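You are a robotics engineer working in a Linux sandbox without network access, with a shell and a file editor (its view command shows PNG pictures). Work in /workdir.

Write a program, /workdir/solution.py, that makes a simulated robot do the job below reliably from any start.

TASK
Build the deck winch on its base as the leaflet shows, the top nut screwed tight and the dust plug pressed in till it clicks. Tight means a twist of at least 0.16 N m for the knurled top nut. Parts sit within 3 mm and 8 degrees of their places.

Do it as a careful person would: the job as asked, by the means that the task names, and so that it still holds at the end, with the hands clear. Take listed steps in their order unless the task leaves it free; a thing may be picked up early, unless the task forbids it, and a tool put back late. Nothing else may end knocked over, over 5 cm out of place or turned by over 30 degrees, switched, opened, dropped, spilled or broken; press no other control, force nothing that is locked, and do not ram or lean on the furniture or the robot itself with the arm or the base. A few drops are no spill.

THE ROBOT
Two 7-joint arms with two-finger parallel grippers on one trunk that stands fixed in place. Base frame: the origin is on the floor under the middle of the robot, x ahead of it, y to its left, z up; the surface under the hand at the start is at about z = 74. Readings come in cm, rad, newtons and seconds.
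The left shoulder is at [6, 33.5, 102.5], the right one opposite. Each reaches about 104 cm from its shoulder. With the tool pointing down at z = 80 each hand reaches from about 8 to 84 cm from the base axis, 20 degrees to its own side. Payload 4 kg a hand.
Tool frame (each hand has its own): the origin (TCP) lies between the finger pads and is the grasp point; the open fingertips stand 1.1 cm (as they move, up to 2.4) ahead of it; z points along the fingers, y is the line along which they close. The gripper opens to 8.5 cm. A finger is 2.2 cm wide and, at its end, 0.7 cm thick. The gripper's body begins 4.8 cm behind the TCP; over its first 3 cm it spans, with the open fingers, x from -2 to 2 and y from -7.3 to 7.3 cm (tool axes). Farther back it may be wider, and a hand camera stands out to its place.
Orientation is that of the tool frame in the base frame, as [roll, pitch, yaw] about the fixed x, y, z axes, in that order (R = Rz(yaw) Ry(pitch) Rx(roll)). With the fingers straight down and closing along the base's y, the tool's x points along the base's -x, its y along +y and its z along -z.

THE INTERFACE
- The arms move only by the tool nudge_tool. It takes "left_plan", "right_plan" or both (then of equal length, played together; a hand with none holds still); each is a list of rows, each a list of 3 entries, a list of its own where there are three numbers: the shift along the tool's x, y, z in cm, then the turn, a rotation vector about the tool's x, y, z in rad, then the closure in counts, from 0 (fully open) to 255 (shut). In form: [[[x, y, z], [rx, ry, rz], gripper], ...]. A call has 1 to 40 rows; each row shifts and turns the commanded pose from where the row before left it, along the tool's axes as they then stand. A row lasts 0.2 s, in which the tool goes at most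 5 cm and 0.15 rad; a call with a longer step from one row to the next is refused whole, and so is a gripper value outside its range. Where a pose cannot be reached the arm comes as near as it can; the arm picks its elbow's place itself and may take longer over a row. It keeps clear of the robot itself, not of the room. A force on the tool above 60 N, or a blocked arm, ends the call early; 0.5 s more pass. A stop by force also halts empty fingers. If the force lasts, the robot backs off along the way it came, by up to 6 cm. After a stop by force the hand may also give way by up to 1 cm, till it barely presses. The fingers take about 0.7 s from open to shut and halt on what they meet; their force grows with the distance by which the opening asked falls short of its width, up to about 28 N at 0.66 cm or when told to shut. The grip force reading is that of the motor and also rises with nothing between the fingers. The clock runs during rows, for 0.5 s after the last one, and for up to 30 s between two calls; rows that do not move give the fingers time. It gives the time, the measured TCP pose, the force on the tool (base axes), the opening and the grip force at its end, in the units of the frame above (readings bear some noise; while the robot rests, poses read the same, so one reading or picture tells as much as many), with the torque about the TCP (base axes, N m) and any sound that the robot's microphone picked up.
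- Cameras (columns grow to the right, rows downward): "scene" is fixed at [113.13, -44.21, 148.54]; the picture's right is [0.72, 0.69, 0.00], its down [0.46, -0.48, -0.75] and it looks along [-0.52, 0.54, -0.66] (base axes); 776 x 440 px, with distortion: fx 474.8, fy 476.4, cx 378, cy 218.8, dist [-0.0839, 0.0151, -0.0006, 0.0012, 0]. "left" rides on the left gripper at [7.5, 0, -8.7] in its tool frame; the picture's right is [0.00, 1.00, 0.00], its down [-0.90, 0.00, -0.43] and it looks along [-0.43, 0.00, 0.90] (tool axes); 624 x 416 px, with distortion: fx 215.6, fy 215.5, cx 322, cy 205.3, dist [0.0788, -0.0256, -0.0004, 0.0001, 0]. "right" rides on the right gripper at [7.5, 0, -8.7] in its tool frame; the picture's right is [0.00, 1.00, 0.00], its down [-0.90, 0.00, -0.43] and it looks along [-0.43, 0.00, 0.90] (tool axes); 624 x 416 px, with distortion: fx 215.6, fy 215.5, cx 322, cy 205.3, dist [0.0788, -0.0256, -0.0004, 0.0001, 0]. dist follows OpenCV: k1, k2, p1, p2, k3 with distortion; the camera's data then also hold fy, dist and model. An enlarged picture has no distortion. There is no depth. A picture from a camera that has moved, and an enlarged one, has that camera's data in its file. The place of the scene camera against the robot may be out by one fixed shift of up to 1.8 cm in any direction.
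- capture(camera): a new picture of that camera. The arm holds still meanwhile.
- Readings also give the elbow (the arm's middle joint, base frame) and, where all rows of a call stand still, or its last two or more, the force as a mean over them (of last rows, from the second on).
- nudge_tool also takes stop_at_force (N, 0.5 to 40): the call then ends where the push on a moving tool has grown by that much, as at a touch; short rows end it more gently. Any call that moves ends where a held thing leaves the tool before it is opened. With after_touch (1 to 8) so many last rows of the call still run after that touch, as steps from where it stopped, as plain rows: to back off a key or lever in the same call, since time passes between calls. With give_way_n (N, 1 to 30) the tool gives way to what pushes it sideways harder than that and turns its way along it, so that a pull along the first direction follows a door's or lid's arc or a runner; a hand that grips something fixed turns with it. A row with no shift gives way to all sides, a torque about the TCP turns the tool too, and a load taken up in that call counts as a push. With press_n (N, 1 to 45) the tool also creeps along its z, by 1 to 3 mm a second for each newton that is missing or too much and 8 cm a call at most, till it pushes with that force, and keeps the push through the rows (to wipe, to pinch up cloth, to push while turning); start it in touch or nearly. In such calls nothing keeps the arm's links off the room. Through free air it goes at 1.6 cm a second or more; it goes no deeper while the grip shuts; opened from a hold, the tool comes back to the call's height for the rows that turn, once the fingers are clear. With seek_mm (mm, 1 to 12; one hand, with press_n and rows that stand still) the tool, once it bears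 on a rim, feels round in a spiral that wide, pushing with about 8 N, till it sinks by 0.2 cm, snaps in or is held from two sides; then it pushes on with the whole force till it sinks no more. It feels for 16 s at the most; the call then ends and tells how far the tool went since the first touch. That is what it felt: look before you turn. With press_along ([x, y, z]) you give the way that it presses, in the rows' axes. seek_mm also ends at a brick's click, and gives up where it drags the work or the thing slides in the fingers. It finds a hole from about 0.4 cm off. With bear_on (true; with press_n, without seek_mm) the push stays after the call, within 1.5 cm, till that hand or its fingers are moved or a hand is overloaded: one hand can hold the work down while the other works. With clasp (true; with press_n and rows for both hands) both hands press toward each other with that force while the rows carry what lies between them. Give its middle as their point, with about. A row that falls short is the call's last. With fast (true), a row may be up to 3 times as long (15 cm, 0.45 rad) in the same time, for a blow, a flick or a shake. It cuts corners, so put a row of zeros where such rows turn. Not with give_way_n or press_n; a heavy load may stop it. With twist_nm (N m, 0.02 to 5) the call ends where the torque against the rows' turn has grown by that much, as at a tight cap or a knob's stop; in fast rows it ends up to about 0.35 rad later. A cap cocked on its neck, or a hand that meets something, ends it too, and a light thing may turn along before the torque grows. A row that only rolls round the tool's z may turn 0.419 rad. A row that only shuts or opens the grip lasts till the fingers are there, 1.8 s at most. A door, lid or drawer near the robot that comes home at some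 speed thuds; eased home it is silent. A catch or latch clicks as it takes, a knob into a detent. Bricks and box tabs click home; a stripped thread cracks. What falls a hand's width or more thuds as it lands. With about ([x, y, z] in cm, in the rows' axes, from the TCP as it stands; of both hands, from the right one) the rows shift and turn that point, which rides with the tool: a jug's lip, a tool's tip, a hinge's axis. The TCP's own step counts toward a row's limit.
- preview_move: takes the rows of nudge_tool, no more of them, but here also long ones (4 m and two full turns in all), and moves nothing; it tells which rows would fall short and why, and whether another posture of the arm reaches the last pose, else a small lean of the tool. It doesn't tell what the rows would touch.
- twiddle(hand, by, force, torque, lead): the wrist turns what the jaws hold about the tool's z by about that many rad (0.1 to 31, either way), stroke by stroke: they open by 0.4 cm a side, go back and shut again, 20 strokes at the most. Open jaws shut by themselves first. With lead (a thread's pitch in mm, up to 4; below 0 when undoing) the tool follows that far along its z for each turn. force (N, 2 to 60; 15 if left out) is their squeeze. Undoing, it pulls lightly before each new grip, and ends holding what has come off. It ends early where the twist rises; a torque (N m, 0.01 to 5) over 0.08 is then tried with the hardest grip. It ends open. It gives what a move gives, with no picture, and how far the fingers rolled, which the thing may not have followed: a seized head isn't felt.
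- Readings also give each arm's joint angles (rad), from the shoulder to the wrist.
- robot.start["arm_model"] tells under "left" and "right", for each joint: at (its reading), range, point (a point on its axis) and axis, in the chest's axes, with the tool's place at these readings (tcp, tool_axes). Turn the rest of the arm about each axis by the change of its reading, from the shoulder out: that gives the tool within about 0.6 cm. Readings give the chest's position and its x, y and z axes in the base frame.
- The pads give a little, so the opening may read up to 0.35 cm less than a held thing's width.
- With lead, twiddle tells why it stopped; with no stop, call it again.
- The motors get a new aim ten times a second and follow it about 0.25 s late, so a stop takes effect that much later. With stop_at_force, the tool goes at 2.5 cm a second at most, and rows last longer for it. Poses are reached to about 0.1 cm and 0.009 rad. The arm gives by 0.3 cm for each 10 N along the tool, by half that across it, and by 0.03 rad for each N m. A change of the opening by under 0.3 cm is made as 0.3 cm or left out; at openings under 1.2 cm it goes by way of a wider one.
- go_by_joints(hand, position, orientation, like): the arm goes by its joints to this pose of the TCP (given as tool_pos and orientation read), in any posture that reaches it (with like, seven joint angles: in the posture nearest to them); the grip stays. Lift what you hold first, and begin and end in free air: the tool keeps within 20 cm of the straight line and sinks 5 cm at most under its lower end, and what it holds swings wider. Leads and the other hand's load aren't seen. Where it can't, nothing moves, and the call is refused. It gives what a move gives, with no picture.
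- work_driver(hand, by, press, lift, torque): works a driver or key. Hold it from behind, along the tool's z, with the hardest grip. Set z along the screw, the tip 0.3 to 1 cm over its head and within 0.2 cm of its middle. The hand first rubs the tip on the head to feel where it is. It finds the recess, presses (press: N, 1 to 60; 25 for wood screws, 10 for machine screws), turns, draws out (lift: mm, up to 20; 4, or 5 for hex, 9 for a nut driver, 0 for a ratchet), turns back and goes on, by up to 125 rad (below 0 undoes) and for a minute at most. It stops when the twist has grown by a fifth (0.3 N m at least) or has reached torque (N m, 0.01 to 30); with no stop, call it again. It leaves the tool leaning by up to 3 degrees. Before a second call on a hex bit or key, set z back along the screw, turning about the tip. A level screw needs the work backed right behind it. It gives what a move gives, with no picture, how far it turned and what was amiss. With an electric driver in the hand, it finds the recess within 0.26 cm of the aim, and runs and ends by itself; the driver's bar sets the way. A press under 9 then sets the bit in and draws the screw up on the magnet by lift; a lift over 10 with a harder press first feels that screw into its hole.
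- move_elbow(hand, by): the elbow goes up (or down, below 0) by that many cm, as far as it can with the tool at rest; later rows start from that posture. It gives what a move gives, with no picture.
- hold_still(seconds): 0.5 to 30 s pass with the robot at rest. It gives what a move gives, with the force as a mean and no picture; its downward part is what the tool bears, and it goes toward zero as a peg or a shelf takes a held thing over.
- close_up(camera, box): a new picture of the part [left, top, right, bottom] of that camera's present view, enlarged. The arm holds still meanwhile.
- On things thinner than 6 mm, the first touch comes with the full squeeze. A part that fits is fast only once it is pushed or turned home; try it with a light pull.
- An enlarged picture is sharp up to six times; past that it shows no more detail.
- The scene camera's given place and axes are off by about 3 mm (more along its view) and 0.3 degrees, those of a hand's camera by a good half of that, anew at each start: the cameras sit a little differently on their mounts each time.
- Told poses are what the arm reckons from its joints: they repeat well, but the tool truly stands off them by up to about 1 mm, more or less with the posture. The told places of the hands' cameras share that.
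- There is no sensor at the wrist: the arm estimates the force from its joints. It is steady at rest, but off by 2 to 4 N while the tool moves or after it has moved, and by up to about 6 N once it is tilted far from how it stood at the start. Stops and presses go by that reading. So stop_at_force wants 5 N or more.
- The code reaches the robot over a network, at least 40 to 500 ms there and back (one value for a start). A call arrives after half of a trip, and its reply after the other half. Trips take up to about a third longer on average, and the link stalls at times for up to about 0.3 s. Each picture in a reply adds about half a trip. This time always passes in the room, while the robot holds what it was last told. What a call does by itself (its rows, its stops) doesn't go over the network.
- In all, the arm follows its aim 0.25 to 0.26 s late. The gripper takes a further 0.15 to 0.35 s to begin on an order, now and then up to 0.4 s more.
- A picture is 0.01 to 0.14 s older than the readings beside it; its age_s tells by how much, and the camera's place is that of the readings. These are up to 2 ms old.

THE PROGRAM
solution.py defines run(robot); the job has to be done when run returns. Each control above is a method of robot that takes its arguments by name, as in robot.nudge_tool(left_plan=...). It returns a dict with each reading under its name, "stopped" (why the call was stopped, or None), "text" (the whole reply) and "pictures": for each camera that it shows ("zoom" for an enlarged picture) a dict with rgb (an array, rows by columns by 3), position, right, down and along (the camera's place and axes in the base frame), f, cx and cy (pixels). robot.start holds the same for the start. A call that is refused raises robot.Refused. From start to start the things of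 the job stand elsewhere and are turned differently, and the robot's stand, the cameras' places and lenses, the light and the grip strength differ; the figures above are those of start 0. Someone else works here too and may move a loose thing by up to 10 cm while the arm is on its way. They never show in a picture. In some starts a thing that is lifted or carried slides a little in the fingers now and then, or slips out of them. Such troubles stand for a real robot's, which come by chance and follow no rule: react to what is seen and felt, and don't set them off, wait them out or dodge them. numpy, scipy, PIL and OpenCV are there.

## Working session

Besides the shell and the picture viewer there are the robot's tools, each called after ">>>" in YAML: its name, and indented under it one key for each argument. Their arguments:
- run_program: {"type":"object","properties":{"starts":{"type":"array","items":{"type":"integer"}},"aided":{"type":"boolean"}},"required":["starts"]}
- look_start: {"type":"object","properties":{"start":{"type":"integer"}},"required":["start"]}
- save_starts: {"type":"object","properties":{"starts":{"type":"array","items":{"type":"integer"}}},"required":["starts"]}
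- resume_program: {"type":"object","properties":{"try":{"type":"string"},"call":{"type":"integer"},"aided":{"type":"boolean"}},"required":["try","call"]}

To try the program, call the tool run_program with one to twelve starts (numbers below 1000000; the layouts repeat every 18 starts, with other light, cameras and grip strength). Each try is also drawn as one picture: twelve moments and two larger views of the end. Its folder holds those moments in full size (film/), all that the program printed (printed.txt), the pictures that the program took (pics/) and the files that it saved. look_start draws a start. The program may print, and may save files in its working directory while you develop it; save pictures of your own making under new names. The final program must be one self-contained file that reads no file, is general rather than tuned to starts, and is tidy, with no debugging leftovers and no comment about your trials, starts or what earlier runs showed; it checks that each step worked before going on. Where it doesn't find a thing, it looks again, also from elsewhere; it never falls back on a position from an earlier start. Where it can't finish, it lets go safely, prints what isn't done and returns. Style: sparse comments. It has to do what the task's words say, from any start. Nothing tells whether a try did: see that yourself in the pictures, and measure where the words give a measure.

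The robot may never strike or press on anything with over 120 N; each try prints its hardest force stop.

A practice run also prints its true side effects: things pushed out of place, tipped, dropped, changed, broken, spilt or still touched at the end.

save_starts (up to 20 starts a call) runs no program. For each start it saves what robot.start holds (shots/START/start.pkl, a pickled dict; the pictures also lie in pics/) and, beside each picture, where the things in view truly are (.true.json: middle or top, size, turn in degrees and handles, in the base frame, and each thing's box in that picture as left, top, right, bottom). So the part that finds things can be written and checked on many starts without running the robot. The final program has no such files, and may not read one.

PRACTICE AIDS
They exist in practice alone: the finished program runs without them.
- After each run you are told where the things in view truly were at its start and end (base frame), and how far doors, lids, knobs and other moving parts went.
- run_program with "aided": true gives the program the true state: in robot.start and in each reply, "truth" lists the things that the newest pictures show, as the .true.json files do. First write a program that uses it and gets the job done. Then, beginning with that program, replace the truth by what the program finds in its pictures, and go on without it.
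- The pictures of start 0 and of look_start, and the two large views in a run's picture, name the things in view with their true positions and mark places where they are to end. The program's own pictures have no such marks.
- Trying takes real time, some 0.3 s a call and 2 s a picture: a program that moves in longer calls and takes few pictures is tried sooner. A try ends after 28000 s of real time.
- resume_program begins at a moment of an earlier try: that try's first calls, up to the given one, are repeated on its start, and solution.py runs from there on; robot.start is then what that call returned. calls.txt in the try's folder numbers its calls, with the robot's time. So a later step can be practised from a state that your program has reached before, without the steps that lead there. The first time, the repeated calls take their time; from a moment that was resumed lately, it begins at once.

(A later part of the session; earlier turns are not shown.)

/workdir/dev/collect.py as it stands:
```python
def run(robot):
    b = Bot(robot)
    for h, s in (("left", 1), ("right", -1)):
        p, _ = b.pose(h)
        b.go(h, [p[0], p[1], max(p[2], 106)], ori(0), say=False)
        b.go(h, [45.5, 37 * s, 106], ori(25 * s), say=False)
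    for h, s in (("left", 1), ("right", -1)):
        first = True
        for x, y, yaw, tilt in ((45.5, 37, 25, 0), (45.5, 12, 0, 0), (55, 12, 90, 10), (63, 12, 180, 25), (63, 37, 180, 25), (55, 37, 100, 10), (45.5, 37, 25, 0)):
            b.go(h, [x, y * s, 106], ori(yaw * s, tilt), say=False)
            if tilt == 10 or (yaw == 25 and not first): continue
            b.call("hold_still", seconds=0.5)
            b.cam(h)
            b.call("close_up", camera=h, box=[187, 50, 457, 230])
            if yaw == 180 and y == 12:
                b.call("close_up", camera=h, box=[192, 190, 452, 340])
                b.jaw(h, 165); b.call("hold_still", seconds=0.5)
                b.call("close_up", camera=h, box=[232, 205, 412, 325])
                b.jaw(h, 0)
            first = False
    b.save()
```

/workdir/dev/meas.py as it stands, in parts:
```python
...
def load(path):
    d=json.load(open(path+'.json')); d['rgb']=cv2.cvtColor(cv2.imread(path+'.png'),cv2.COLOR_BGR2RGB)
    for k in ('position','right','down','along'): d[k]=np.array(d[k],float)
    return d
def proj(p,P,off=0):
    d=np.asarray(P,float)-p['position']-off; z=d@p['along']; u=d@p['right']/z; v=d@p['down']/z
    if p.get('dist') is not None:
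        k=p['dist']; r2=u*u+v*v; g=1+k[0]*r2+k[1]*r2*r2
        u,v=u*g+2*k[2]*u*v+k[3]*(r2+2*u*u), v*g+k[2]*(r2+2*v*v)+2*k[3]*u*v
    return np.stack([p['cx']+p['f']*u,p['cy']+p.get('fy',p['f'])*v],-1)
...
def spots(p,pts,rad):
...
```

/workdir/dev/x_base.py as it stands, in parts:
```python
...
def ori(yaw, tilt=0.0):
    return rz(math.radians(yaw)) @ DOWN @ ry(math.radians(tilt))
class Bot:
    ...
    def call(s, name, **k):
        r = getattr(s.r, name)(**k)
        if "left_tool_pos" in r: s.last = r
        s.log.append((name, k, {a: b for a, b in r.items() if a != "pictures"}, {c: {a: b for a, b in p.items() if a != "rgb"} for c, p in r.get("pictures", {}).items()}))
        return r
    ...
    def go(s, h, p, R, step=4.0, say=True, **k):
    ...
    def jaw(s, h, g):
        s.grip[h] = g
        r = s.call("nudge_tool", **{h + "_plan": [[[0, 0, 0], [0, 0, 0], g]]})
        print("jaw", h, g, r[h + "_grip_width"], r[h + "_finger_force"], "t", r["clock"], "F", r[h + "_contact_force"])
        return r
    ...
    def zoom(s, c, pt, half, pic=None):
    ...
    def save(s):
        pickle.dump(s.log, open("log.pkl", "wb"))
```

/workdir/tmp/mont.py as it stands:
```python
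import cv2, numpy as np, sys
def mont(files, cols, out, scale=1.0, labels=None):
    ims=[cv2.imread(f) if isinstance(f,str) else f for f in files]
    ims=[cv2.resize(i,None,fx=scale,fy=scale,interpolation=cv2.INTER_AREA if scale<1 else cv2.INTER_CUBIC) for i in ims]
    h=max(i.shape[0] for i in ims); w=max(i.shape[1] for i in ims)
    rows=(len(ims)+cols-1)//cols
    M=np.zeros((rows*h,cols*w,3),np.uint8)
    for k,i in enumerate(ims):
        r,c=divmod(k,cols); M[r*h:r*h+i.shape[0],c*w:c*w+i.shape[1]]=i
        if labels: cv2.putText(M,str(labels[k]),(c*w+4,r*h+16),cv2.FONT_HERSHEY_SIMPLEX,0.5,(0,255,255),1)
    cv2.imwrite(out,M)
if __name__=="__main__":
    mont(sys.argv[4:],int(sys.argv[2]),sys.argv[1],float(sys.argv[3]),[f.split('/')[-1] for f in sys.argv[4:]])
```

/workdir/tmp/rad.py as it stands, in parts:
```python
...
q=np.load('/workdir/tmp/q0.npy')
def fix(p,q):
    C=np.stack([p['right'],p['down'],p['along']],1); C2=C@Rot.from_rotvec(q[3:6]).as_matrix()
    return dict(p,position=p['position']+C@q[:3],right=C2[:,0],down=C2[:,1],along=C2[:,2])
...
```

>>> run_program:
  starts: [0,1,2]

```text
start 0: the program ran to its end; ended at 61 s after 52 calls; force stops 0; side effects: none; picture: runs/007_start0/film.png
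truly, at the start (base frame, cm): gear pin middle [60.4, 13.0, 75.2], turned 134.0 degrees; winch gear middle [56.1, 4.2, 74.6], turned 3.0 degrees; roller bearing middle [92.2, 3.6, 74.9], turned 159.0 degrees; gear pin middle [65.9, -9.6, 75.2], turned -78.0 degrees; winch gear middle [60.9, -10.7, 74.6], turned 66.0 degrees; roller bearing middle [56.8, 20.1, 74.9], turned -126.0 degrees; thrust washer middle [66.0, -18.0, 75.0], turned 90.0 degrees; bearing spacer middle [82.9, -14.0, 74.6], turned 80.0 degrees; winch drum middle [59.7, 45.2, 77.5], turned -123.0 degrees; drive shaft middle [76.1, 14.3, 77.2], turned 97.0 degrees; knurled top nut middle [71.4, 23.0, 74.7], turned 117.0 degrees; dust plug middle [53.4, -0.5, 74.9], turned -100.0 degrees; winch leaflet middle [34.4, 7.4, 87.3], turned 83.0 degrees; glove box middle [29.0, -38.0, 77.0], turned 93.0 degrees
truly, at the end (base frame, cm): gear pin middle [60.4, 13.0, 75.2], turned 134.0 degrees; winch gear middle [56.1, 4.2, 74.6], turned 3.0 degrees; roller bearing middle [92.2, 3.6, 74.9], turned 159.0 degrees; gear pin middle [65.9, -9.6, 75.2], turned -78.0 degrees; winch gear middle [60.9, -10.7, 74.6], turned 66.0 degrees; roller bearing middle [56.8, 20.1, 74.9], turned -126.0 degrees; thrust washer middle [66.0, -18.0, 75.0], turned 90.0 degrees; bearing spacer middle [82.9, -14.0, 74.6], turned 80.0 degrees; winch drum middle [59.7, 45.2, 77.5], turned -123.0 degrees; drive shaft middle [76.1, 14.3, 77.2], turned 97.0 degrees; knurled top nut middle [71.4, 23.0, 74.7], turned 117.0 degrees; dust plug middle [53.4, -0.5, 74.9], turned -100.0 degrees; glove box middle [29.0, -38.0, 77.0], turned 93.0 degrees; winch leaflet middle [34.4, 7.4, 87.3], turned 83.0 degrees; screw box middle [29.0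, 64.0, 76.9], turned 84.0 degrees
jaw left 165 3.02 0.0 t 22.4 F [0.0, 2.3, -3.1]
jaw left 0 8.53 0.0 t 25.2 F [0.1, 2.2, -3.1]
jaw right 165 2.99 0.1 t 48.9 F [0.6, 1.3, 1.3]
jaw right 0 8.53 0.0 t 51.7 F [0.6, 1.2, 1.3]

start 1: the program ran to its end; ended at 67 s after 52 calls; force stops 0; side effects: none; picture: runs/007_start1/film.png
truly, at the start (base frame, cm): gear pin middle [67.4, 7.1, 75.2], turned -122.0 degrees; winch gear middle [66.3, -15.3, 74.6], turned -136.0 degrees; roller bearing middle [71.8, 28.9, 74.9], turned -172.0 degrees; gear pin middle [49.4, -5.2, 75.2], turned -32.0 degrees; winch gear middle [72.5, 5.5, 74.6], turned -144.0 degrees; roller bearing middle [68.0, -5.7, 74.9], turned -160.0 degrees; thrust washer middle [59.0, 23.0, 75.0], turned -90.0 degrees; bearing spacer middle [45.4, -15.6, 74.6], turned 53.0 degrees; winch drum middle [57.9, -34.4, 77.5], turned 55.0 degrees; drive shaft middle [57.8, -20.2, 77.2], turned -118.0 degrees; knurled top nut middle [62.5, 10.2, 74.7], turned 99.0 degrees; dust plug middle [44.5, -5.8, 74.9], turned -7.0 degrees; winch leaflet middle [89.8, -19.1, 87.3], turned -84.0 degrees
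truly, at the end (base frame, cm): gear pin middle [67.4, 7.1, 75.2], turned -122.0 degrees; winch gear middle [66.3, -15.3, 74.6], turned -136.0 degrees; roller bearing middle [71.8, 28.9, 74.9], turned -172.0 degrees; gear pin middle [49.4, -5.2, 75.2], turned -32.0 degrees; winch gear middle [72.5, 5.5, 74.6], turned -144.0 degrees; roller bearing middle [68.0, -5.7, 74.9], turned -160.0 degrees; thrust washer middle [59.0, 23.0, 75.0], turned -90.0 degrees; bearing spacer middle [45.4, -15.6, 74.6], turned 53.0 degrees; winch drum middle [57.9, -34.4, 77.5], turned 55.0 degrees; drive shaft middle [57.8, -20.2, 77.2], turned -118.0 degrees; knurled top nut middle [62.5, 10.2, 74.7], turned 99.0 degrees; dust plug middle [44.5, -5.8, 74.9], turned -7.0 degrees
jaw left 165 2.95 0.0 t 25.1 F [-0.9, -0.6, 1.9]
jaw left 0 8.53 0.1 t 28.1 F [-0.9, -0.6, 1.8]
jaw right 165 2.99 0.1 t 54.5 F [-0.6, -0.4, 0.8]
jaw right 0 8.53 0.1 t 57.7 F [-0.6, -0.4, 0.9]

start 2: the program ran to its end; ended at 70 s after 52 calls; force stops 0; side effects: none; picture: runs/007_start2/film.png
truly, at the start (base frame, cm): gear pin middle [65.7, 4.5, 75.2], turned 113.0 degrees; winch gear middle [51.1, 18.4, 74.6], turned 5.0 degrees; roller bearing middle [51.7, -6.2, 74.9], turned 152.0 degrees; gear pin middle [69.7, 1.7, 75.2], turned -19.0 degrees; winch gear middle [61.3, -4.8, 74.6], turned -159.0 degrees; roller bearing middle [54.5, 6.6, 74.9], turned -34.0 degrees; thrust washer middle [65.9, -18.0, 75.0], turned 86.0 degrees; bearing spacer middle [66.4, -11.8, 74.6], turned -27.0 degrees; winch drum middle [59.9, 45.7, 77.5], turned -65.0 degrees; drive shaft middle [76.4, 9.6, 77.2], turned -165.0 degrees; knurled top nut middle [65.9, 22.0, 74.7], turned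 -178.0 degrees; dust plug middle [82.2, -5.6, 74.9], turned 77.0 degrees; winch leaflet middle [37.5, 19.2, 87.3], turned 92.0 degrees; glove box middle [29.0, -38.0, 77.0], turned 93.0 degrees
truly, at the end (base frame, cm): gear pin middle [65.7, 4.5, 75.2], turned 113.0 degrees; winch gear middle [51.1, 18.4, 74.6], turned 5.0 degrees; roller bearing middle [51.7, -6.2, 74.9], turned 152.0 degrees; gear pin middle [69.7, 1.7, 75.2], turned -19.0 degrees; winch gear middle [61.3, -4.8, 74.6], turned -159.0 degrees; roller bearing middle [54.5, 6.6, 74.9], turned -34.0 degrees; thrust washer middle [65.9, -18.0, 75.0], turned 86.0 degrees; bearing spacer middle [66.4, -11.8, 74.6], turned -27.0 degrees; winch drum middle [59.9, 45.7, 77.5], turned -65.0 degrees; drive shaft middle [76.4, 9.6, 77.2], turned -165.0 degrees; knurled top nut middle [65.9, 22.0, 74.7], turned -178.0 degrees; dust plug middle [82.2, -5.6, 74.9], turned 77.0 degrees; winch leaflet middle [37.5, 19.2, 87.3], turned 92.0 degrees; glove box middle [29.0, -38.0, 77.0], turned 93.0 degrees; screw box middle [29.0, 64.0, 76.9], turned 84.0 degrees
jaw left 165 3.0 0.2 t 25.0 F [1.4, -1.1, -0.5]
jaw left 0 8.53 0.1 t 28.4 F [1.4, -1.1, -0.5]
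jaw right 165 3.0 0.1 t 56.2 F [-0.4, -0.5, -0.4]
jaw right 0 8.53 0.0 t 59.6 F [-0.5, -0.4, -0.3]
```

```bash
ls /workdir/runs
```

```text
002_start0
003_start0
004_start0
005_start0
006_start0
007_start0
007_start1
007_start2
```

```bash
cd /workdir; python3 - <<'EOF'
import pickle, numpy as np
from scipy.spatial.transform import Rotation as Rot
np.set_printoptions(precision=4, suppress=True, linewidth=160)
for s in range(3):
    log=pickle.load(open(f'runs/007_start{s}/log.pkl','rb'))
    for i,(n,k,r,p) in enumerate(log):
        if n=='capture':
            h=k['camera']; p=p[h]; o=''
            if s==0 and i<9: print(list(r.keys()), r['text'])
            for d in (log[i-2][2],log[i-1][2]):
                Q=Rot.from_euler('xyz',d[h+'_orientation']).as_matrix()
                o+=str(Q.T@(p['position']-d[h+'_tool_pos']))+' '
            print(s,h,o,Q.T@p['along'],log[i+1][3]['zoom']['position']-p['position'])
EOF
cd runs/007_start1/pics; python3 ../../../tmp/mont.py ../../../tmp/a.png 4 0.66 $(ls *zoom.png)
```

```text
['stopped', 'text', 'taken'] taken
0 left [ 7.4803  0.0321 -8.725 ] [ 7.4761  0.0246 -8.705 ]  [-0.4287 -0.0005  0.9035] [0. 0. 0.]
0 left [ 7.5235  0.0404 -8.7025] [ 7.5335  0.0405 -8.7024]  [-0.4297 -0.0006  0.903 ] [0. 0. 0.]
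0 left [ 7.466  -0.0293 -8.6963] [ 7.4967 -0.0423 -8.7152]  [-0.4299  0.0004  0.9029] [0.   0.   0.01]
0 left [ 7.4344  0.0325 -8.7533] [ 7.4892 -0.0375 -8.7053]  [-0.4306  0.0009  0.9026] [0. 0. 0.]
0 right [ 7.5437  0.0072 -8.7501] [ 7.5618 -0.0012 -8.7601]  [-0.4306 -0.0004  0.9025] [0. 0. 0.]
0 right [ 7.5053  0.0228 -8.8102] [ 7.5075  0.013  -8.7551]  [-0.4305 -0.0004  0.9025] [0. 0. 0.]
0 right [ 7.509   0.0196 -8.8179] [ 7.5135 -0.0003 -8.7756]  [-0.4306  0.0009  0.9025] [0. 0. 0.]
0 right [ 7.4888  0.0245 -8.7888] [ 7.49   -0.0092 -8.7408]  [-0.4309  0.0011  0.9024] [0. 0. 0.]
1 left [ 7.5503 -0.0522 -8.7248] [ 7.5551 -0.0389 -8.7149]  [-0.4308  0.0006  0.9024] [0. 0. 0.]
1 left [ 7.5177 -0.0279 -8.735 ] [ 7.5176 -0.0179 -8.725 ]  [-0.4301 -0.0008  0.9027] [0.   0.01 0.  ]
1 left [ 7.498   0.0269 -8.6723] [ 7.5284  0.0232 -8.7133]  [-0.4309 -0.0006  0.9024] [0. 0. 0.]
1 left [ 7.4882  0.0407 -8.6969] [ 7.5098  0.0462 -8.6911]  [-0.4314  0.0002  0.9022] [0. 0. 0.]
1 right [ 7.4773 -0.0081 -8.785 ] [ 7.4863 -0.0273 -8.775 ]  [-0.4294  0.0001  0.9032] [0. 0. 0.]
1 right [ 7.4811 -0.0257 -8.7078] [ 7.4638 -0.027  -8.7428]  [-0.4289  0.0002  0.9034] [0.   0.   0.01]
1 right [ 7.5718  0.0115 -8.7558] [ 7.5763  0.004  -8.7681]  [-0.4304  0.001   0.9027] [0. 0. 0.]
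1 right [ 7.5041  0.0424 -8.7268] [ 7.5126  0.0208 -8.7448]  [-0.431  -0.      0.9023] [0. 0. 0.]
2 left [ 7.536   0.0409 -8.7251] [ 7.5318  0.05   -8.7251]  [-0.4294 -0.      0.9031] [0. 0. 0.]
2 left [ 7.5399  0.0658 -8.6899] [ 7.56   0.021 -8.7  ]  [-0.4304 -0.0019  0.9027] [ 0.    0.01 -0.01]
2 left [ 7.4623 -0.0181 -8.7791] [ 7.4635 -0.018  -8.731 ]  [-0.4297  0.0007  0.903 ] [0. 0. 0.]
2 left [ 7.4568 -0.0135 -8.725 ] [ 7.4478 -0.0601 -8.7291]  [-0.4299  0.0016  0.9029] [ 0.    0.   -0.01]
2 right [ 7.3823 -0.0072 -8.7601] [ 7.4893  0.0089 -8.77  ]  [-0.43   -0.0012  0.9028] [0. 0. 0.]
2 right [ 7.57   -0.0636 -8.7798] [ 7.5325  0.0115 -8.7551]  [-0.4305 -0.0004  0.9027] [ 0.    0.   -0.01]
2 right [ 7.4637 -0.0048 -8.7344] [ 7.4771 -0.0161 -8.7395]  [-0.4309  0.0003  0.9024] [ 0.    0.   -0.01]
2 right [ 7.5189 -0.004  -8.7688] [ 7.5013  0.0161 -8.755 ]  [-0.4308  0.0004  0.9025] [0.   0.01 0.  ]
```

View /workdir/tmp/a.png

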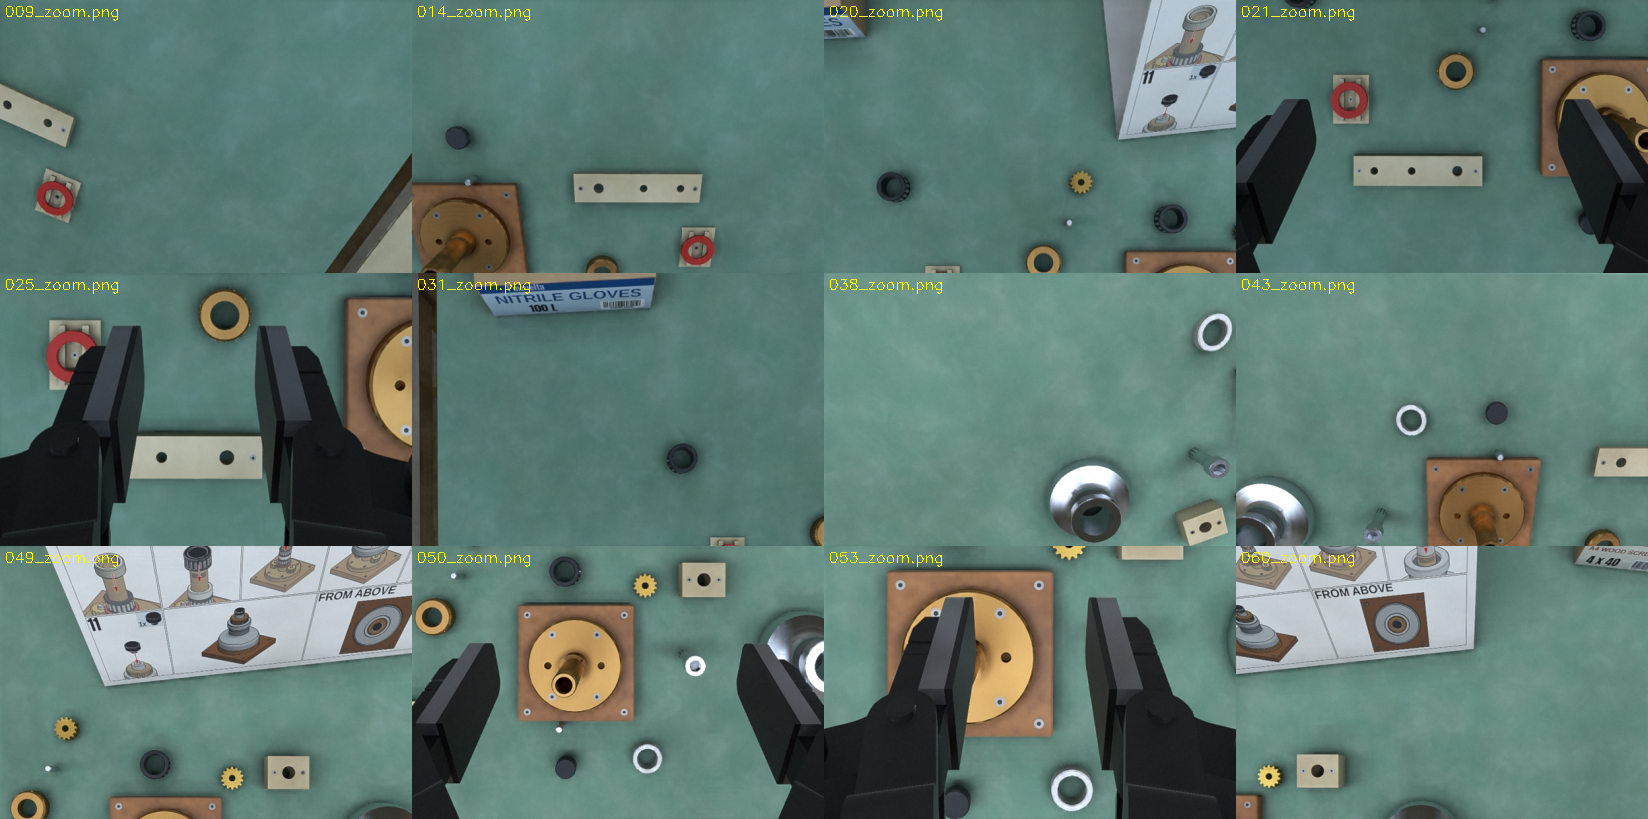

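```bash
cd /workdir; cat dev/x_base.py - > solution.py <<'EOF'
def run(robot):
    b = Bot(robot)
    L = "left"
    b.go(L, [66, 13, 104], ori(0), say=False)
    b.go(L, [68, 12, 89], ori(0), say=False)
    rng = np.random.default_rng(1)
    for i in range(12):
        b.go(L, np.array([68, 12, 89]) + rng.uniform(-1, 1, 3) * (0.3 if i < 6 else 1.5), ori(0), say=False)
        b.call("hold_still", seconds=0.6)
        b.call("close_up", camera=L, box=[212, 90, 432, 240])
    b.save()
EOF
```

```text
(no output)
```

>>> run_program:
  starts: [0]

```text
start 0: the program ran to its end; ended at 29 s after 38 calls; force stops 0; side effects: none; picture: runs/008_start0/film.png
truly, at the start (base frame, cm): gear pin middle [60.4, 13.0, 75.2], turned 134.0 degrees; winch gear middle [56.1, 4.2, 74.6], turned 3.0 degrees; roller bearing middle [92.2, 3.6, 74.9], turned 159.0 degrees; gear pin middle [65.9, -9.6, 75.2], turned -78.0 degrees; winch gear middle [60.9, -10.7, 74.6], turned 66.0 degrees; roller bearing middle [56.8, 20.1, 74.9], turned -126.0 degrees; thrust washer middle [66.0, -18.0, 75.0], turned 90.0 degrees; bearing spacer middle [82.9, -14.0, 74.6], turned 80.0 degrees; winch drum middle [59.7, 45.2, 77.5], turned -123.0 degrees; drive shaft middle [76.1, 14.3, 77.2], turned 97.0 degrees; knurled top nut middle [71.4, 23.0, 74.7], turned 117.0 degrees; dust plug middle [53.4, -0.5, 74.9], turned -100.0 degrees; winch leaflet middle [34.4, 7.4, 87.3], turned 83.0 degrees; glove box middle [29.0, -38.0, 77.0], turned 93.0 degrees
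truly, at the end (base frame, cm): gear pin middle [60.4, 13.0, 75.2], turned 134.0 degrees; winch gear middle [56.1, 4.2, 74.6], turned 3.0 degrees; roller bearing middle [92.2, 3.6, 74.9], turned 159.0 degrees; gear pin middle [65.9, -9.6, 75.2], turned -78.0 degrees; winch gear middle [60.9, -10.7, 74.6], turned 66.0 degrees; roller bearing middle [56.8, 20.1, 74.9], turned -126.0 degrees; thrust washer middle [66.0, -18.0, 75.0], turned 90.0 degrees; bearing spacer middle [82.9, -14.0, 74.6], turned 80.0 degrees; winch drum middle [59.7, 45.2, 77.5], turned -123.0 degrees; drive shaft middle [76.1, 14.3, 77.2], turned 97.0 degrees; knurled top nut middle [71.4, 23.0, 74.7], turned 117.0 degrees; dust plug middle [53.4, -0.5, 74.9], turned -100.0 degrees; winch leaflet middle [34.4, 7.4, 87.3], turned 83.0 degrees; glove box middle [29.0, -38.0, 77.0], turned 93.0 degrees
```

```bash
cd /workdir; cat > tmp/noise.py <<'EOF'
import sys,pickle,glob; sys.path.insert(0,'/workdir/dev'); sys.path.insert(0,'/workdir/tmp')
from rad import *
log=pickle.load(open(R+'008_start0/log.pkl','rb'))
reads=[r for n,k,r,p in log if n=='hold_still']
P=np.array([(68+sx*3.6,12+sy*2.6,76.85) for sx in(-1,1) for sy in(-1,1)]+[(68+sx*5.8,12+sy*5.8,75.63) for sx in(-1,1) for sy in(-1,1)])
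A=[];B=[]
for f,r in zip(sorted(glob.glob(R+'008_start0/pics/*zoom.png')),reads):
    p=load(f[:-4]); ob=spots(fix(p,q[8:]),P,.17)
    Q=Rot.from_euler('xyz',r['left_orientation']).as_matrix(); a=np.array([-.4302,0,.9027])
    p2=dict(p,position=np.array(r['left_tool_pos'])+Q@[7.507,0,-8.709],along=Q@a,right=Q[:,1],down=Q@np.cross(a,[0,1,0]))
    for pp,out in((p,A),(p2,B)):
        pp=fix(pp,q[8:])
        s=least_squares(lambda d:np.concatenate([proj(pp,P[k]+d)-u for k,u in enumerate(ob) if u is not None]),np.zeros(3),loss='cauchy')
        out.append(s.x)
    print(A[-1],B[-1],sum(u is not None for u in ob),np.abs(s.fun).mean())
print(np.std(A,0),np.std(B,0),np.std((np.array(A)+B)/2,0))
EOF
python3 tmp/noise.py
```

```text
[-0.021 -0.008  0.01 ] [-0.011 -0.053  0.022] 8 0.1025142067404623
[-0.038 -0.009  0.038] [-0.027 -0.044  0.04 ] 8 0.09282799572819656
[-0.008 -0.008  0.034] [-0.012 -0.053  0.024] 8 0.09375238825411536
[-0.013 -0.031  0.007] [-0.015 -0.047  0.012] 8 0.10474212023013063
[-0.019 -0.005  0.007] [-0.029 -0.032  0.039] 8 0.08883980489316823
[-0.02  -0.009  0.025] [-0.016 -0.048  0.023] 8 0.08672612890113296
[-0.033 -0.003  0.016] [-0.029 -0.047  0.02 ] 8 0.09486966126867369
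[-0.026 -0.007  0.019] [-0.005 -0.032  0.022] 8 0.07209789112982445
[-0.021 -0.014  0.009] [-0.022 -0.04   0.023] 8 0.12500085041195108
[-0.024  0.01   0.028] [-0.004 -0.021  0.031] 8 0.09581001735129835
[-0.033 -0.002  0.027] [-0.    -0.029  0.013] 8 0.18306729442658298
[-0.046 -0.     0.035] [-0.004 -0.051  0.033] 8 0.07457339527161855
[0.01  0.009 0.011] [0.01  0.01  0.009] [0.007 0.008 0.008]
```

```bash
cd /workdir
cat > dev/p1_shapes.py <<'EOF'
"""Builds the deck winch as its leaflet shows. Lengths in cm, angles in rad."""
import itertools
import math

import cv2
import numpy as np

EX, EY, EZ = np.eye(3)
ZERO = np.zeros(3)
DOWN = np.diag([-1.0, 1.0, -1.0])
DEG = math.pi / 180
SIDE = {"left": 1, "right": -1}


class Trouble(Exception):
    """A step went wrong in a way that another attempt may mend."""


class GiveUp(Exception):
    """The job cannot be finished."""


def norm(v):
    return float(np.linalg.norm(v))


def rot(vector):
    return cv2.Rodrigues(np.asarray(vector, float))[0]


def rotvec(R):
    v = np.array([R[2, 1] - R[1, 2], R[0, 2] - R[2, 0], R[1, 0] - R[0, 1]]) / 2
    return v * math.atan2(norm(v), (np.trace(R) - 1) / 2) / max(norm(v), 1e-12)


def attitude(yaw, tilt):
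    """Tool axes with the jaws' line level; a positive tilt lifts the camera's side."""
    return rot(EZ * yaw) @ DOWN @ rot(EY * tilt)


def wrap(angle):
    return (angle + math.pi) % (2 * math.pi) - math.pi


class Frame:
    def __init__(self, o, R=np.eye(3)):
        self.o, self.R = np.array(o, float), R

    def __call__(self, points):
        return np.asarray(points, float) @ self.R.T + self.o

    def __matmul__(self, other):
        return Frame(self(other.o), self.R @ other.R)

    def inverse(self):
        return Frame(-self.R.T @ self.o, self.R.T)

    def moved(self, shift, turn=ZERO):
        return Frame(self.o + shift, rot(turn) @ self.R)


def circle(x, y, z, r, gap=0.09):
    """Points on a level circle, and the tangents there."""
    a = np.linspace(0, 2 * math.pi, int(np.clip(2 * math.pi * r / gap, 24, 90)), endpoint=False)
    return (np.c_[x + r * np.cos(a), y + r * np.sin(a), z + 0 * a], np.c_[-np.sin(a), np.cos(a), 0 * a])


def line(a, b, n):
    a, b = np.array(a, float), np.array(b, float)
    return a + np.linspace(0.06, 0.94, n)[:, None] * (b - a), np.tile((b - a) / norm(b - a), (n, 1))


def joined(edges):
    return np.concatenate([e[0] for e in edges]), np.concatenate([e[1] for e in edges])


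class Turned:
    """A turned shape: its outline as (radius, height) and the rims that show as edges."""
    RES = 0.02

    def __init__(self, outline, rims, extra=()):
        self.outline = np.array(outline, float)
        self.radius, self.height = self.outline.max(0)
        self.rims = joined([circle(0, 0, z, r) for r, z in rims] + list(extra))
        body = np.zeros((int(self.height / self.RES) + 8, int(self.radius / self.RES) + 8), np.uint8)
        both = np.where(self.outline[:, :1] == 0, self.outline - [1, 0], self.outline)
        cv2.fillPoly(body, [np.round(both / self.RES + [0, 3]).astype(np.int32)], 1)
        self.body = cv2.erode(body, np.ones((5, 5), np.uint8))

    def hides(self, points, eye):
        rays = eye - points
        rays /= np.linalg.norm(rays, axis=1, keepdims=True)
        steps = np.linspace(0.25, 1, 60) ** 3 * math.hypot(2 * self.radius, self.height)
        q = points[:, None] + rays[:, None] * steps[:, None]
        i = np.clip(q[..., 2] / self.RES + 3.5, 0, self.body.shape[0] - 1).astype(int)
        j = np.minimum(np.hypot(q[..., 0], q[..., 1]) / self.RES + 0.5, self.body.shape[1] - 1).astype(int)
        return self.body[i, j].any(1)

    def edges(self, eye):
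        edges, far = [self.rims], math.hypot(eye[0], eye[1])
        for (r, z0), (r1, z1) in zip(self.outline, self.outline[1:]):
            if r == r1 and z1 - z0 > 0.6 and 0 < r < far:
                for s in (-1, 1):
                    a = math.atan2(eye[1], eye[0]) + s * math.acos(r / far)
                    x, y = r * math.cos(a), r * math.sin(a)
                    edges.append(line((x, y, z0), (x, y, z1), int(min(z1 - z0, 3) * 7 * far / norm(eye)) + 2))
        points, tangents = joined(edges)
        seen = ~self.hides(points, eye)
        return points[seen], tangents[seen]


class Wires:
    def __init__(self, edges):
        self.all = joined(edges)

    def edges(self, eye):
        return self.all


class Part(Turned):
    """spot: (height, inner, outer radius) of a face in the part's colour; grip: (width, lowest pad height)."""

    def __init__(self, name, outline, rims, colour, spot, grip, two_way=False):
        super().__init__(outline, rims)
        self.name, self.colour, self.spot, self.two_way = name, colour, spot, two_way
        self.width, self.grip_height = grip


def ring(bore, radius, height):
    return [(bore, 0), (radius, 0), (radius, height), (bore, height)]


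PIN = Part("gear pin", [(0, 0), (0.3, 0), (0.4, 0.1), (0.4, 2.4), (0.3, 2.5), (0, 2.5)],
           [(0.3, 2.5), (0.4, 2.4), (0.4, 0.1), (0.3, 0)], "bare", (2.5, 0, 0.33), (0.8, 1.3), True)
GEAR = Part("gear", ring(0.43, 1.16, 1.2), [(0.43, 1.2), (0.43, 1.2), (1.16, 1.2), (1.4, 1.2), (0.43, 0)],
            "brass", (1.2, 0.5, 1.2), (2.8, 0.2), True)
WASHER = Part("thrust washer", ring(1.25, 2.2, 0.4), [(1.25, 0.4), (2.2, 0.4), (1.25, 0), (2.2, 0)],
              "red", (0.4, 1.3, 2.15), (4.4, 0.06), True)
BEARING = Part("roller bearing",
               [(1.37, 0), (1.68, 0), (1.8, 0.12), (1.8, 1.68), (1.68, 1.8), (1.37, 1.8), (1.25, 1.68), (1.25, 0.12)],
               [(1.25, 1.68), (1.37, 1.8), (1.68, 1.8), (1.8, 1.68), (1.8, 0.12), (1.25, 0.12), (1.37, 0), (1.68, 0)],
               "black", (1.8, 1.3, 1.75), (3.6, 0.3), True)
SPACER = Part("bearing spacer", ring(1.25, 1.75, 1.2), [(1.25, 1.2), (1.75, 1.2), (1.25, 0), (1.75, 0)],
              "white", (1.2, 1.3, 1.7), (3.5, 0.2), True)
SHAFT = Part("drive shaft", [(0, 0), (0.7, 0), (0.7, 4.7), (1.1, 4.7), (1.1, 6.4), (0.6, 6.4), (0.6, 5.4), (0, 5.4)],
             [(1.06, 6.4), (0.62, 6.4), (1.1, 4.7), (0.7, 0)], "bare", (6.4, 0.65, 1.05), (2.2, 4.9))
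DRUM = Part("drum", [(4.8, 0), (5.3, 0), (5.3, 1.5), (5.0, 2.1), (2.5, 3.5), (2.5, 5.1), (2.9, 5.6), (2.9, 6.87),
                     (2.82, 6.95), (1.87, 6.95), (1.87, 2), (4.8, 1.5)],
            [(1.87, 6.95), (2.82, 6.95), (2.9, 6.87), (5.0, 2.1)], "bare", (2.1, 3.4, 4.8), (5.8, 5.2))
NUT = Part("top nut", [(1.225, 0), (2.0, 0), (2.25, 0.2), (2.25, 1.2), (2.0, 1.4), (1.225, 1.4)],
           [(1.225, 1.4), (2.0, 1.4), (2.25, 1.2), (1.225, 0), (2.25, 0.2)], "brass", (1.4, 1.3, 2.0), (4.5, 0.25), True)
PLUG = Part("dust plug", [(0, 0), (0.55, 0), (0.55, 0.8), (1.25, 0.8), (1.25, 1.8), (0, 1.8)],
            [(1.25, 1.8), (1.25, 0.8), (0.55, 0)], "black", (1.8, 0, 1.2), (2.5, 0.95))
COUNTS = {PIN: 2, GEAR: 2, WASHER: 1, BEARING: 2, SPACER: 1, SHAFT: 1, DRUM: 1, NUT: 1, PLUG: 1}

PLATE, DISC, COLLAR, POST, PIN_CIRCLE = 1.6, 2.8, 4.3, 11.0, 3.1
SIGNS = list(itertools.product((-1, 1), repeat=2))
BASE = Turned(
    [(0, 0), (5.5, 0), (5.5, DISC - 0.2), (5.3, DISC), (1.6, DISC), (1.6, COLLAR), (1.2, COLLAR), (1.2, POST - 0.12),
     (1.08, POST), (0, POST)], [(5.3, DISC), (1.08, POST), (0.82, POST)],
    [circle(x * a, y * b, z + 0.03, r) for x, y in SIGNS for a, b, z in ((3.6, 2.6, DISC), (5.8, 5.8, PLATE))
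     for r in (0.175, 0.38)] + [circle(0, y * PIN_CIRCLE, DISC, 0.43, 0.05) for y in (-1, 1)])

# The leaflet's frame lies mid-way along its foot, with x pointing to the reader.
SHEET_HALF, SHEET_RUN, SHEET_TOP, SHEET_DEPTH = 21.0, 13.6, 26.5, 19.3
SHEET = Wires([line((0, -SHEET_HALF, 0.1), (0, SHEET_HALF, 0.1), 60),
               line((-SHEET_RUN, -SHEET_HALF, SHEET_TOP), (-SHEET_RUN, SHEET_HALF, SHEET_TOP), 20)]
              + [line((0, y, 0.1), (-SHEET_RUN, y, SHEET_TOP), 40) for y in (-SHEET_HALF, SHEET_HALF)])

OPEN = 8.53


def tip_ahead(width):
    """How far the fingertips stand ahead of the TCP at an opening."""
    return math.sqrt(5.75 ** 2 - (3.7 - (OPEN - width) / 2) ** 2) - 3.3


def hand_boxes(width):
    """The hand as (low, high) corners in the tool frame; the pads come first."""
    h, t = width / 2, tip_ahead(width)
    finger = [(1.1, h, h + 0.7, t - 3.75, t), (0.85, h + 0.7, h + 1.4, t - 3.75, t - 0.7),
              (1.4, h + 0.1, h + 2.0, t - 5.2, t - 3.6), (1.4, h + 1.4, h + 3.2, t - 10, t - 4.1)]
    for k in (0.2, 0.5, 0.8):
        y, z = (h + 0.75) * (1 - k) + 1.32 * k, (t - 4.44) * (1 - k) - 7.75 * k
        finger.append((1.95, y - 0.75, y + 0.9, z - 0.9, z + 0.9))
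    boxes = [((-x, min(s * y0, s * y1), z0), (x, max(s * y0, s * y1), z1))
             for x, y0, y1, z0, z1 in finger for s in (-1, 1)]
    boxes += [((-2, -4.4, -9), (2, 4.4, -6.3)), ((-3.8, -4.3, -22), (3.8, 4.3, -8.6)),
              ((-5.3, -1.6, -12.3), (-2.9, 1.6, -8.4)), ((3, -4.6, -16), (7.7, 4.6, -13.3)),
              ((3, -1.3, -12.5), (9.8, 1.3, -8.2))]
    return np.array(boxes, float)


def pad_edges(width):
    h, t, edges = width / 2, tip_ahead(width), []
    for s in (-1, 1):
        edges += [line((-1.1, s * h, t - 0.7), (-1.1, s * h, t - 3.7), 25),
                  line((-0.55, s * h, t), (0.55, s * h, t), 12),
                  line((0.97, s * (h + 0.1), t - 0.14), (0.97, s * (h + 0.6), t - 0.14), 25),
                  line((1.1, s * (h + 0.7), t - 0.5), (1.1, s * (h + 0.7), t - 3.7), 20),
                  line((1.1, s * (h + 0.2), t - 3.75), (1.1, s * (h + 0.7), t - 3.75), 15)]
    return Wires(edges)
EOF
cat > dev/p2_vision.py <<'EOF'


# ---------------------------------------------------------------- pictures

class View:
    """A picture without distortion, with its camera's frame and the hand that it shows."""

    def __init__(self, picture, camera=None, tool=None, width=OPEN):
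        axes = np.stack([picture[k] for k in ("right", "down", "along")], 1)
        self.camera = camera or Frame(picture["position"], axes)
        self.tool, self.width = tool, width
        self.K = np.array([[picture["f"], 0, picture["cx"]], [0, picture.get("fy", picture["f"]), picture["cy"]],
                           [0, 0, 1.0]])
        rgb = np.asarray(picture["rgb"], np.float32)[..., :3]
        self.valid = np.ones(rgb.shape[:2], np.float32)
        if picture.get("dist") is not None:
            dist = np.array(picture["dist"], float)
            rgb, self.valid = cv2.undistort(rgb, self.K, dist), cv2.undistort(self.valid, self.K, dist)
        self.valid = cv2.erode((self.valid > 0.99).astype(np.float32), np.ones((5, 5)), borderValue=0)
        self.rgb = cv2.GaussianBlur(rgb, (0, 0), 0.8)
        root = np.sqrt(self.rgb + 10)
        self.slopes = [cv2.Sobel(root, -1, *d, ksize=3, scale=1 / 8) for d in ((1, 0), (0, 1))]
        self.grain = float(np.median(np.linalg.norm(self.slopes[0], axis=2)[self.valid > 0]))
        self.masks = {}

    def pixels(self, points):
        q = (np.asarray(points) - self.camera.o) @ self.camera.R @ self.K.T
        return q[..., :2] / np.maximum(q[..., 2:], 0.5)

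    def scale(self, point):
        """Pixels to the cm at a point."""
        return self.K[0, 0] / max(float((point - self.camera.o) @ self.camera.R[:, 2]), 0.5)

    @staticmethod
    def read(image, uv):
        flat = np.clip(uv, -9, 9999).astype(np.float32).reshape(len(uv), -1, 2)
        return cv2.remap(image, flat, None, cv2.INTER_LINEAR).reshape(uv.shape[:-1] + image.shape[2:])

    def sees(self, points, margin=0.06):
        seen = self.read(self.valid, self.pixels(points)) > 0.99
        if self.tool is not None:
            local = self.tool.inverse()
            start, boxes = local(points)[:, None], hand_boxes(self.width)[:-2]
            ray = local(self.camera.o) - start + 1e-9
            a, b = (boxes[:, 0] - margin - start) / ray, (boxes[:, 1] + margin - start) / ray
            seen &= ~(np.maximum(np.minimum(a, b).max(2), 0) < np.minimum(np.maximum(a, b).min(2), 1)).any(1)
        return seen

    def mask(self, name):
        """Where the picture has a kind of colour, judged against the green bench top."""
        if not self.masks:
            r, g, b = np.moveaxis(self.rgb + 6, 2, 0)
            green = (g > 1.13 * r) & (g > 0.93 * b) & (self.valid > 0)
            top = np.median(self.rgb[green] + 6, 0) if green.mean() > 0.02 else np.array([100, 138, 124])
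            red, blue, light = np.log(r / g * top[1] / top[0]), np.log(b / g * top[1] / top[2]), g / top[1]
            bench = (red < 0.15) & (red > -0.25) & (abs(blue) < 0.16) & (light > 0.3) & (light < 1.6)
            free = self.valid.copy()
            for box in [] if self.tool is None else hand_boxes(self.width)[:-2] + [[-0.25], [0.25]]:
                corners = self.pixels(self.tool(list(itertools.product(*box.T))))
                cv2.fillConvexPoly(free, cv2.convexHull(np.clip(corners, -3e3, 3e3).astype(np.int32)), 0)
            kinds = {"bench": bench, "bare": ~bench & (blue > -0.08), "red": red > 0.95,
                     "black": (light < 0.62) & (blue > -0.05) & ~bench,
                     "white": ~bench & (light > 0.9) & (blue > -0.02) & (red < 0.6),
                     "brass": (red < 0.95) & ((blue < -0.3) | (blue < -0.12) & (g > 235))}
            self.masks = {k: m.astype(np.float32) * free for k, m in kinds.items()}
            self.masks["free"] = free
        return self.masks[name]

    def profiles(self, points, tangents, reach):
        """Normals of the model's edges, and offsets and strengths of the picture's edges along them."""
        uv = self.pixels(points)
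        along = self.pixels(points + 0.01 * tangents) - uv
        along /= np.linalg.norm(along, axis=1, keepdims=True) + 1e-12
        normal = along[:, ::-1] * [1, -1]
        offsets = np.arange(-reach - 1, reach + 2.0)
        at = uv[:, None] + normal[:, None] * offsets[:, None]
        gx, gy = (self.read(s, at) for s in self.slopes)
        across, askew = (np.linalg.norm(gx * d[:, None, :1] + gy * d[:, None, 1:], axis=2) for d in (normal, along))
        a, b, c = across[:, :-2], across[:, 1:-1], across[:, 2:]
        clear = np.maximum(b - 1.5 * askew[:, 1:-1] - self.grain, 0)
        strength = (b > a) * (b >= c) * clear / (clear + 0.06) * (self.read(self.valid, at[:, 1:-1]) > 0.99)
        return normal, offsets[1:-1] + np.clip((a - c) / (2 * (a - 2 * b + c) - 1e-9), -0.5, 0.5), strength


def shifts(*directions):
    return [(np.array(d, float), ZERO) for d in directions]


FLAT = shifts(EX, EY)
SPIN = [(ZERO, EZ * 0.2)]


def fit(views, shape, frame, moves, reach, stiffness=0.0, margin=0.06):
    """Moves a shape till its edges lie on the pictures' edges; gives its frame and the share of edges met.

    moves are (shift, turn) pairs; the first two are searched within reach, the rest only refined.
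    """
    support, total = 0.0, np.zeros(len(moves))
    for coarse in (True, False):
        rows = []
        for view in views:
            points, tangents = shape.edges(frame.inverse()(view.camera.o))
            points, tangents = frame(points), tangents @ frame.R.T
            seen = view.sees(points, margin)
            if seen.sum() < max(12, 0.2 * len(seen)):
                continue
            points, tangents, scale = points[seen], tangents[seen], view.scale(frame.o)
            blur = max(1.2, scale * reach / 14) if coarse else 1.5
            span = int(min(scale * reach * 1.5, 150) + 3 * blur) if coarse else 6
            normal, offset, strength = view.profiles(points, tangents, span)
            gains = [((view.pixels(points + 0.01 * (v + np.cross(w, points - frame.o))) - view.pixels(points))
                      * normal).sum(1) / 0.01 for v, w in moves]
            rows.append((np.stack(gains, 1), offset, strength, blur, span))
        if not rows:
            return frame, 0.0
        step = np.zeros(len(moves))
        if coarse:
            ticks = np.linspace(-reach, reach, 29)
            grid = np.array(list(itertools.product(ticks, ticks)))
            score = -1e-3 * (grid ** 2).sum(1)
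            for gain, _, strength, blur, span in rows:
                gaps = np.arange(2 * span + 1)
                bell = np.exp(-0.5 * ((gaps[:, None] - gaps) / blur) ** 2).astype(np.float32)
                spread = np.minimum(strength @ bell, 1)
                index = np.clip(np.round(gain[:, :2] @ grid.T).astype(int) + span, 0, 2 * span)
                score = score + np.take_along_axis(spread, index, 1).sum(0)
            step[:2] = grid[score.argmax()]
        for share in (1, 1, 0.7, 0.7, 0.4, 0.4, 0.2, 0, 0):
            lhs, rhs, met = np.diag(stiffness + np.full(len(moves), 1.0)), -stiffness * (total + step), []
            for gain, offset, strength, blur, _ in rows:
                miss = offset - (gain @ step)[:, None]
                weight = strength * np.exp(-0.5 * (miss / (1 + share * (1.3 * blur - 1))) ** 2)
                pick = np.arange(len(gain)), weight.argmax(1)
                lhs += (gain.T * weight[pick]) @ gain
                rhs = rhs + (gain.T * weight[pick]) @ miss[pick]
                met.append(weight[pick])
            step += np.linalg.solve(lhs, rhs)
        total += step
        support = float(np.concatenate(met).mean())
        frame = frame.moved(step @ np.array([m[0] for m in moves]), step @ np.array([m[1] for m in moves]))
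    return frame, support
EOF
cat > dev/off.py <<'EOF'
import glob, json, pickle, sys, time
sys.path.insert(0,'/workdir/tmp'); sys.path.insert(0,'/workdir/dev')
for _f in sorted(glob.glob('/workdir/dev/p[0-9]_*.py')): exec(compile(open(_f).read(),_f,'exec'))
from meas import load
from mont import mont
np.set_printoptions(precision=3, suppress=True, linewidth=170)
def euler(o): return rot(EZ*o[2])@rot(EY*o[1])@rot(EX*o[0])
_a=np.array([-.4302,0,.9027]); _a/=norm(_a)
def nominal(h): return Frame([7.507,0,-8.709 if h=='left' else -8.752],np.stack([EY,np.cross(_a,EY),_a],1))
def shots(run):
    log=pickle.load(open(run+'/log.pkl','rb')); files=sorted(glob.glob(run+'/pics/*.png'))[3:]; out=[]; last=None
    for n,k,r,p in log:
        if 'left_tool_pos' in r: last=r
        if p:
            h=k['camera']; f=files.pop(0)
            out.append(dict(h=h,pic=load(f[:-4]),box=k.get('box'),tool=None if h=='scene' else Frame(last[h+'_tool_pos'],euler(last[h+'_orientation'])),w=last.get(h+'_grip_width'),f=f))
    return out
def overlay(v,shape,frame,margin=0.06,gamma=1,col=(0,0,255),im=None,k=1):
    if im is None: im=cv2.resize(cv2.cvtColor((255*(np.clip(v.rgb,0,255)/255)**gamma).astype(np.uint8),cv2.COLOR_RGB2BGR),None,fx=k,fy=k,interpolation=cv2.INTER_CUBIC)
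    P=frame(shape.edges(frame.inverse()(v.camera.o))[0]); P=P[v.sees(P,margin)]
    for u in (v.pixels(P)+.5)*k-.5: cv2.circle(im,(int(round(u[0])),int(round(u[1]))),1,col,-1)
    return im
EOF
cat > tmp/t1.py <<'EOF'
exec(open('/workdir/dev/off.py').read())
ims=[]
for s in range(3):
    for sh in shots(f'/workdir/runs/007_start{s}'):
        if sh['box'] and sh['box'][1]>150:
            m=nominal(sh['h']); v=View(sh['pic'],m,None); t=time.time()
            fr,sup=fit([v],pad_edges(sh['w']),Frame(ZERO),shifts(*m.R.T),0.5)
            print(s,sh['h'],sh['w'],'cam offset (cam axes)',-m.R.T@fr.o,round(sup,2),round(v.grain,3),round(time.time()-t,2))
            if s==0 and sh['h']=='left': ims.append(overlay(v,pad_edges(sh['w']),fr,gamma=.6,k=1.4))
mont(ims,2,'/workdir/tmp/a.png')
EOF
python3 tmp/t1.py
```

```text
0 left 8.53 cam offset (cam axes) [-0.112  0.062 -0.137] 0.71 0.06 0.01
0 left 3.02 cam offset (cam axes) [-0.118  0.075 -0.093] 0.53 0.06 0.01
0 right 8.53 cam offset (cam axes) [0.187 0.085 0.17 ] 0.68 0.056 0.01
0 right 2.99 cam offset (cam axes) [0.178 0.099 0.2  ] 0.48 0.059 0.01
1 left 8.53 cam offset (cam axes) [ 0.18  -0.124  0.012] 0.76 0.034 0.0
1 left 2.95 cam offset (cam axes) [ 0.179 -0.129 -0.026] 0.65 0.037 0.01
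1 right 8.53 cam offset (cam axes) [-0.006 -0.13  -0.221] 0.71 0.042 0.01
1 right 2.99 cam offset (cam axes) [-0.02  -0.134 -0.243] 0.66 0.044 0.01
2 left 8.53 cam offset (cam axes) [-0.079 -0.079 -0.122] 0.69 0.047 0.01
2 left 3.0 cam offset (cam axes) [-0.08  -0.079 -0.151] 0.59 0.048 0.01
2 right 8.53 cam offset (cam axes) [-0.13  -0.206  0.04 ] 0.42 0.029 0.0
2 right 3.0 cam offset (cam axes) [-0.007 -0.137  0.411] 0.58 0.027 0.01
```

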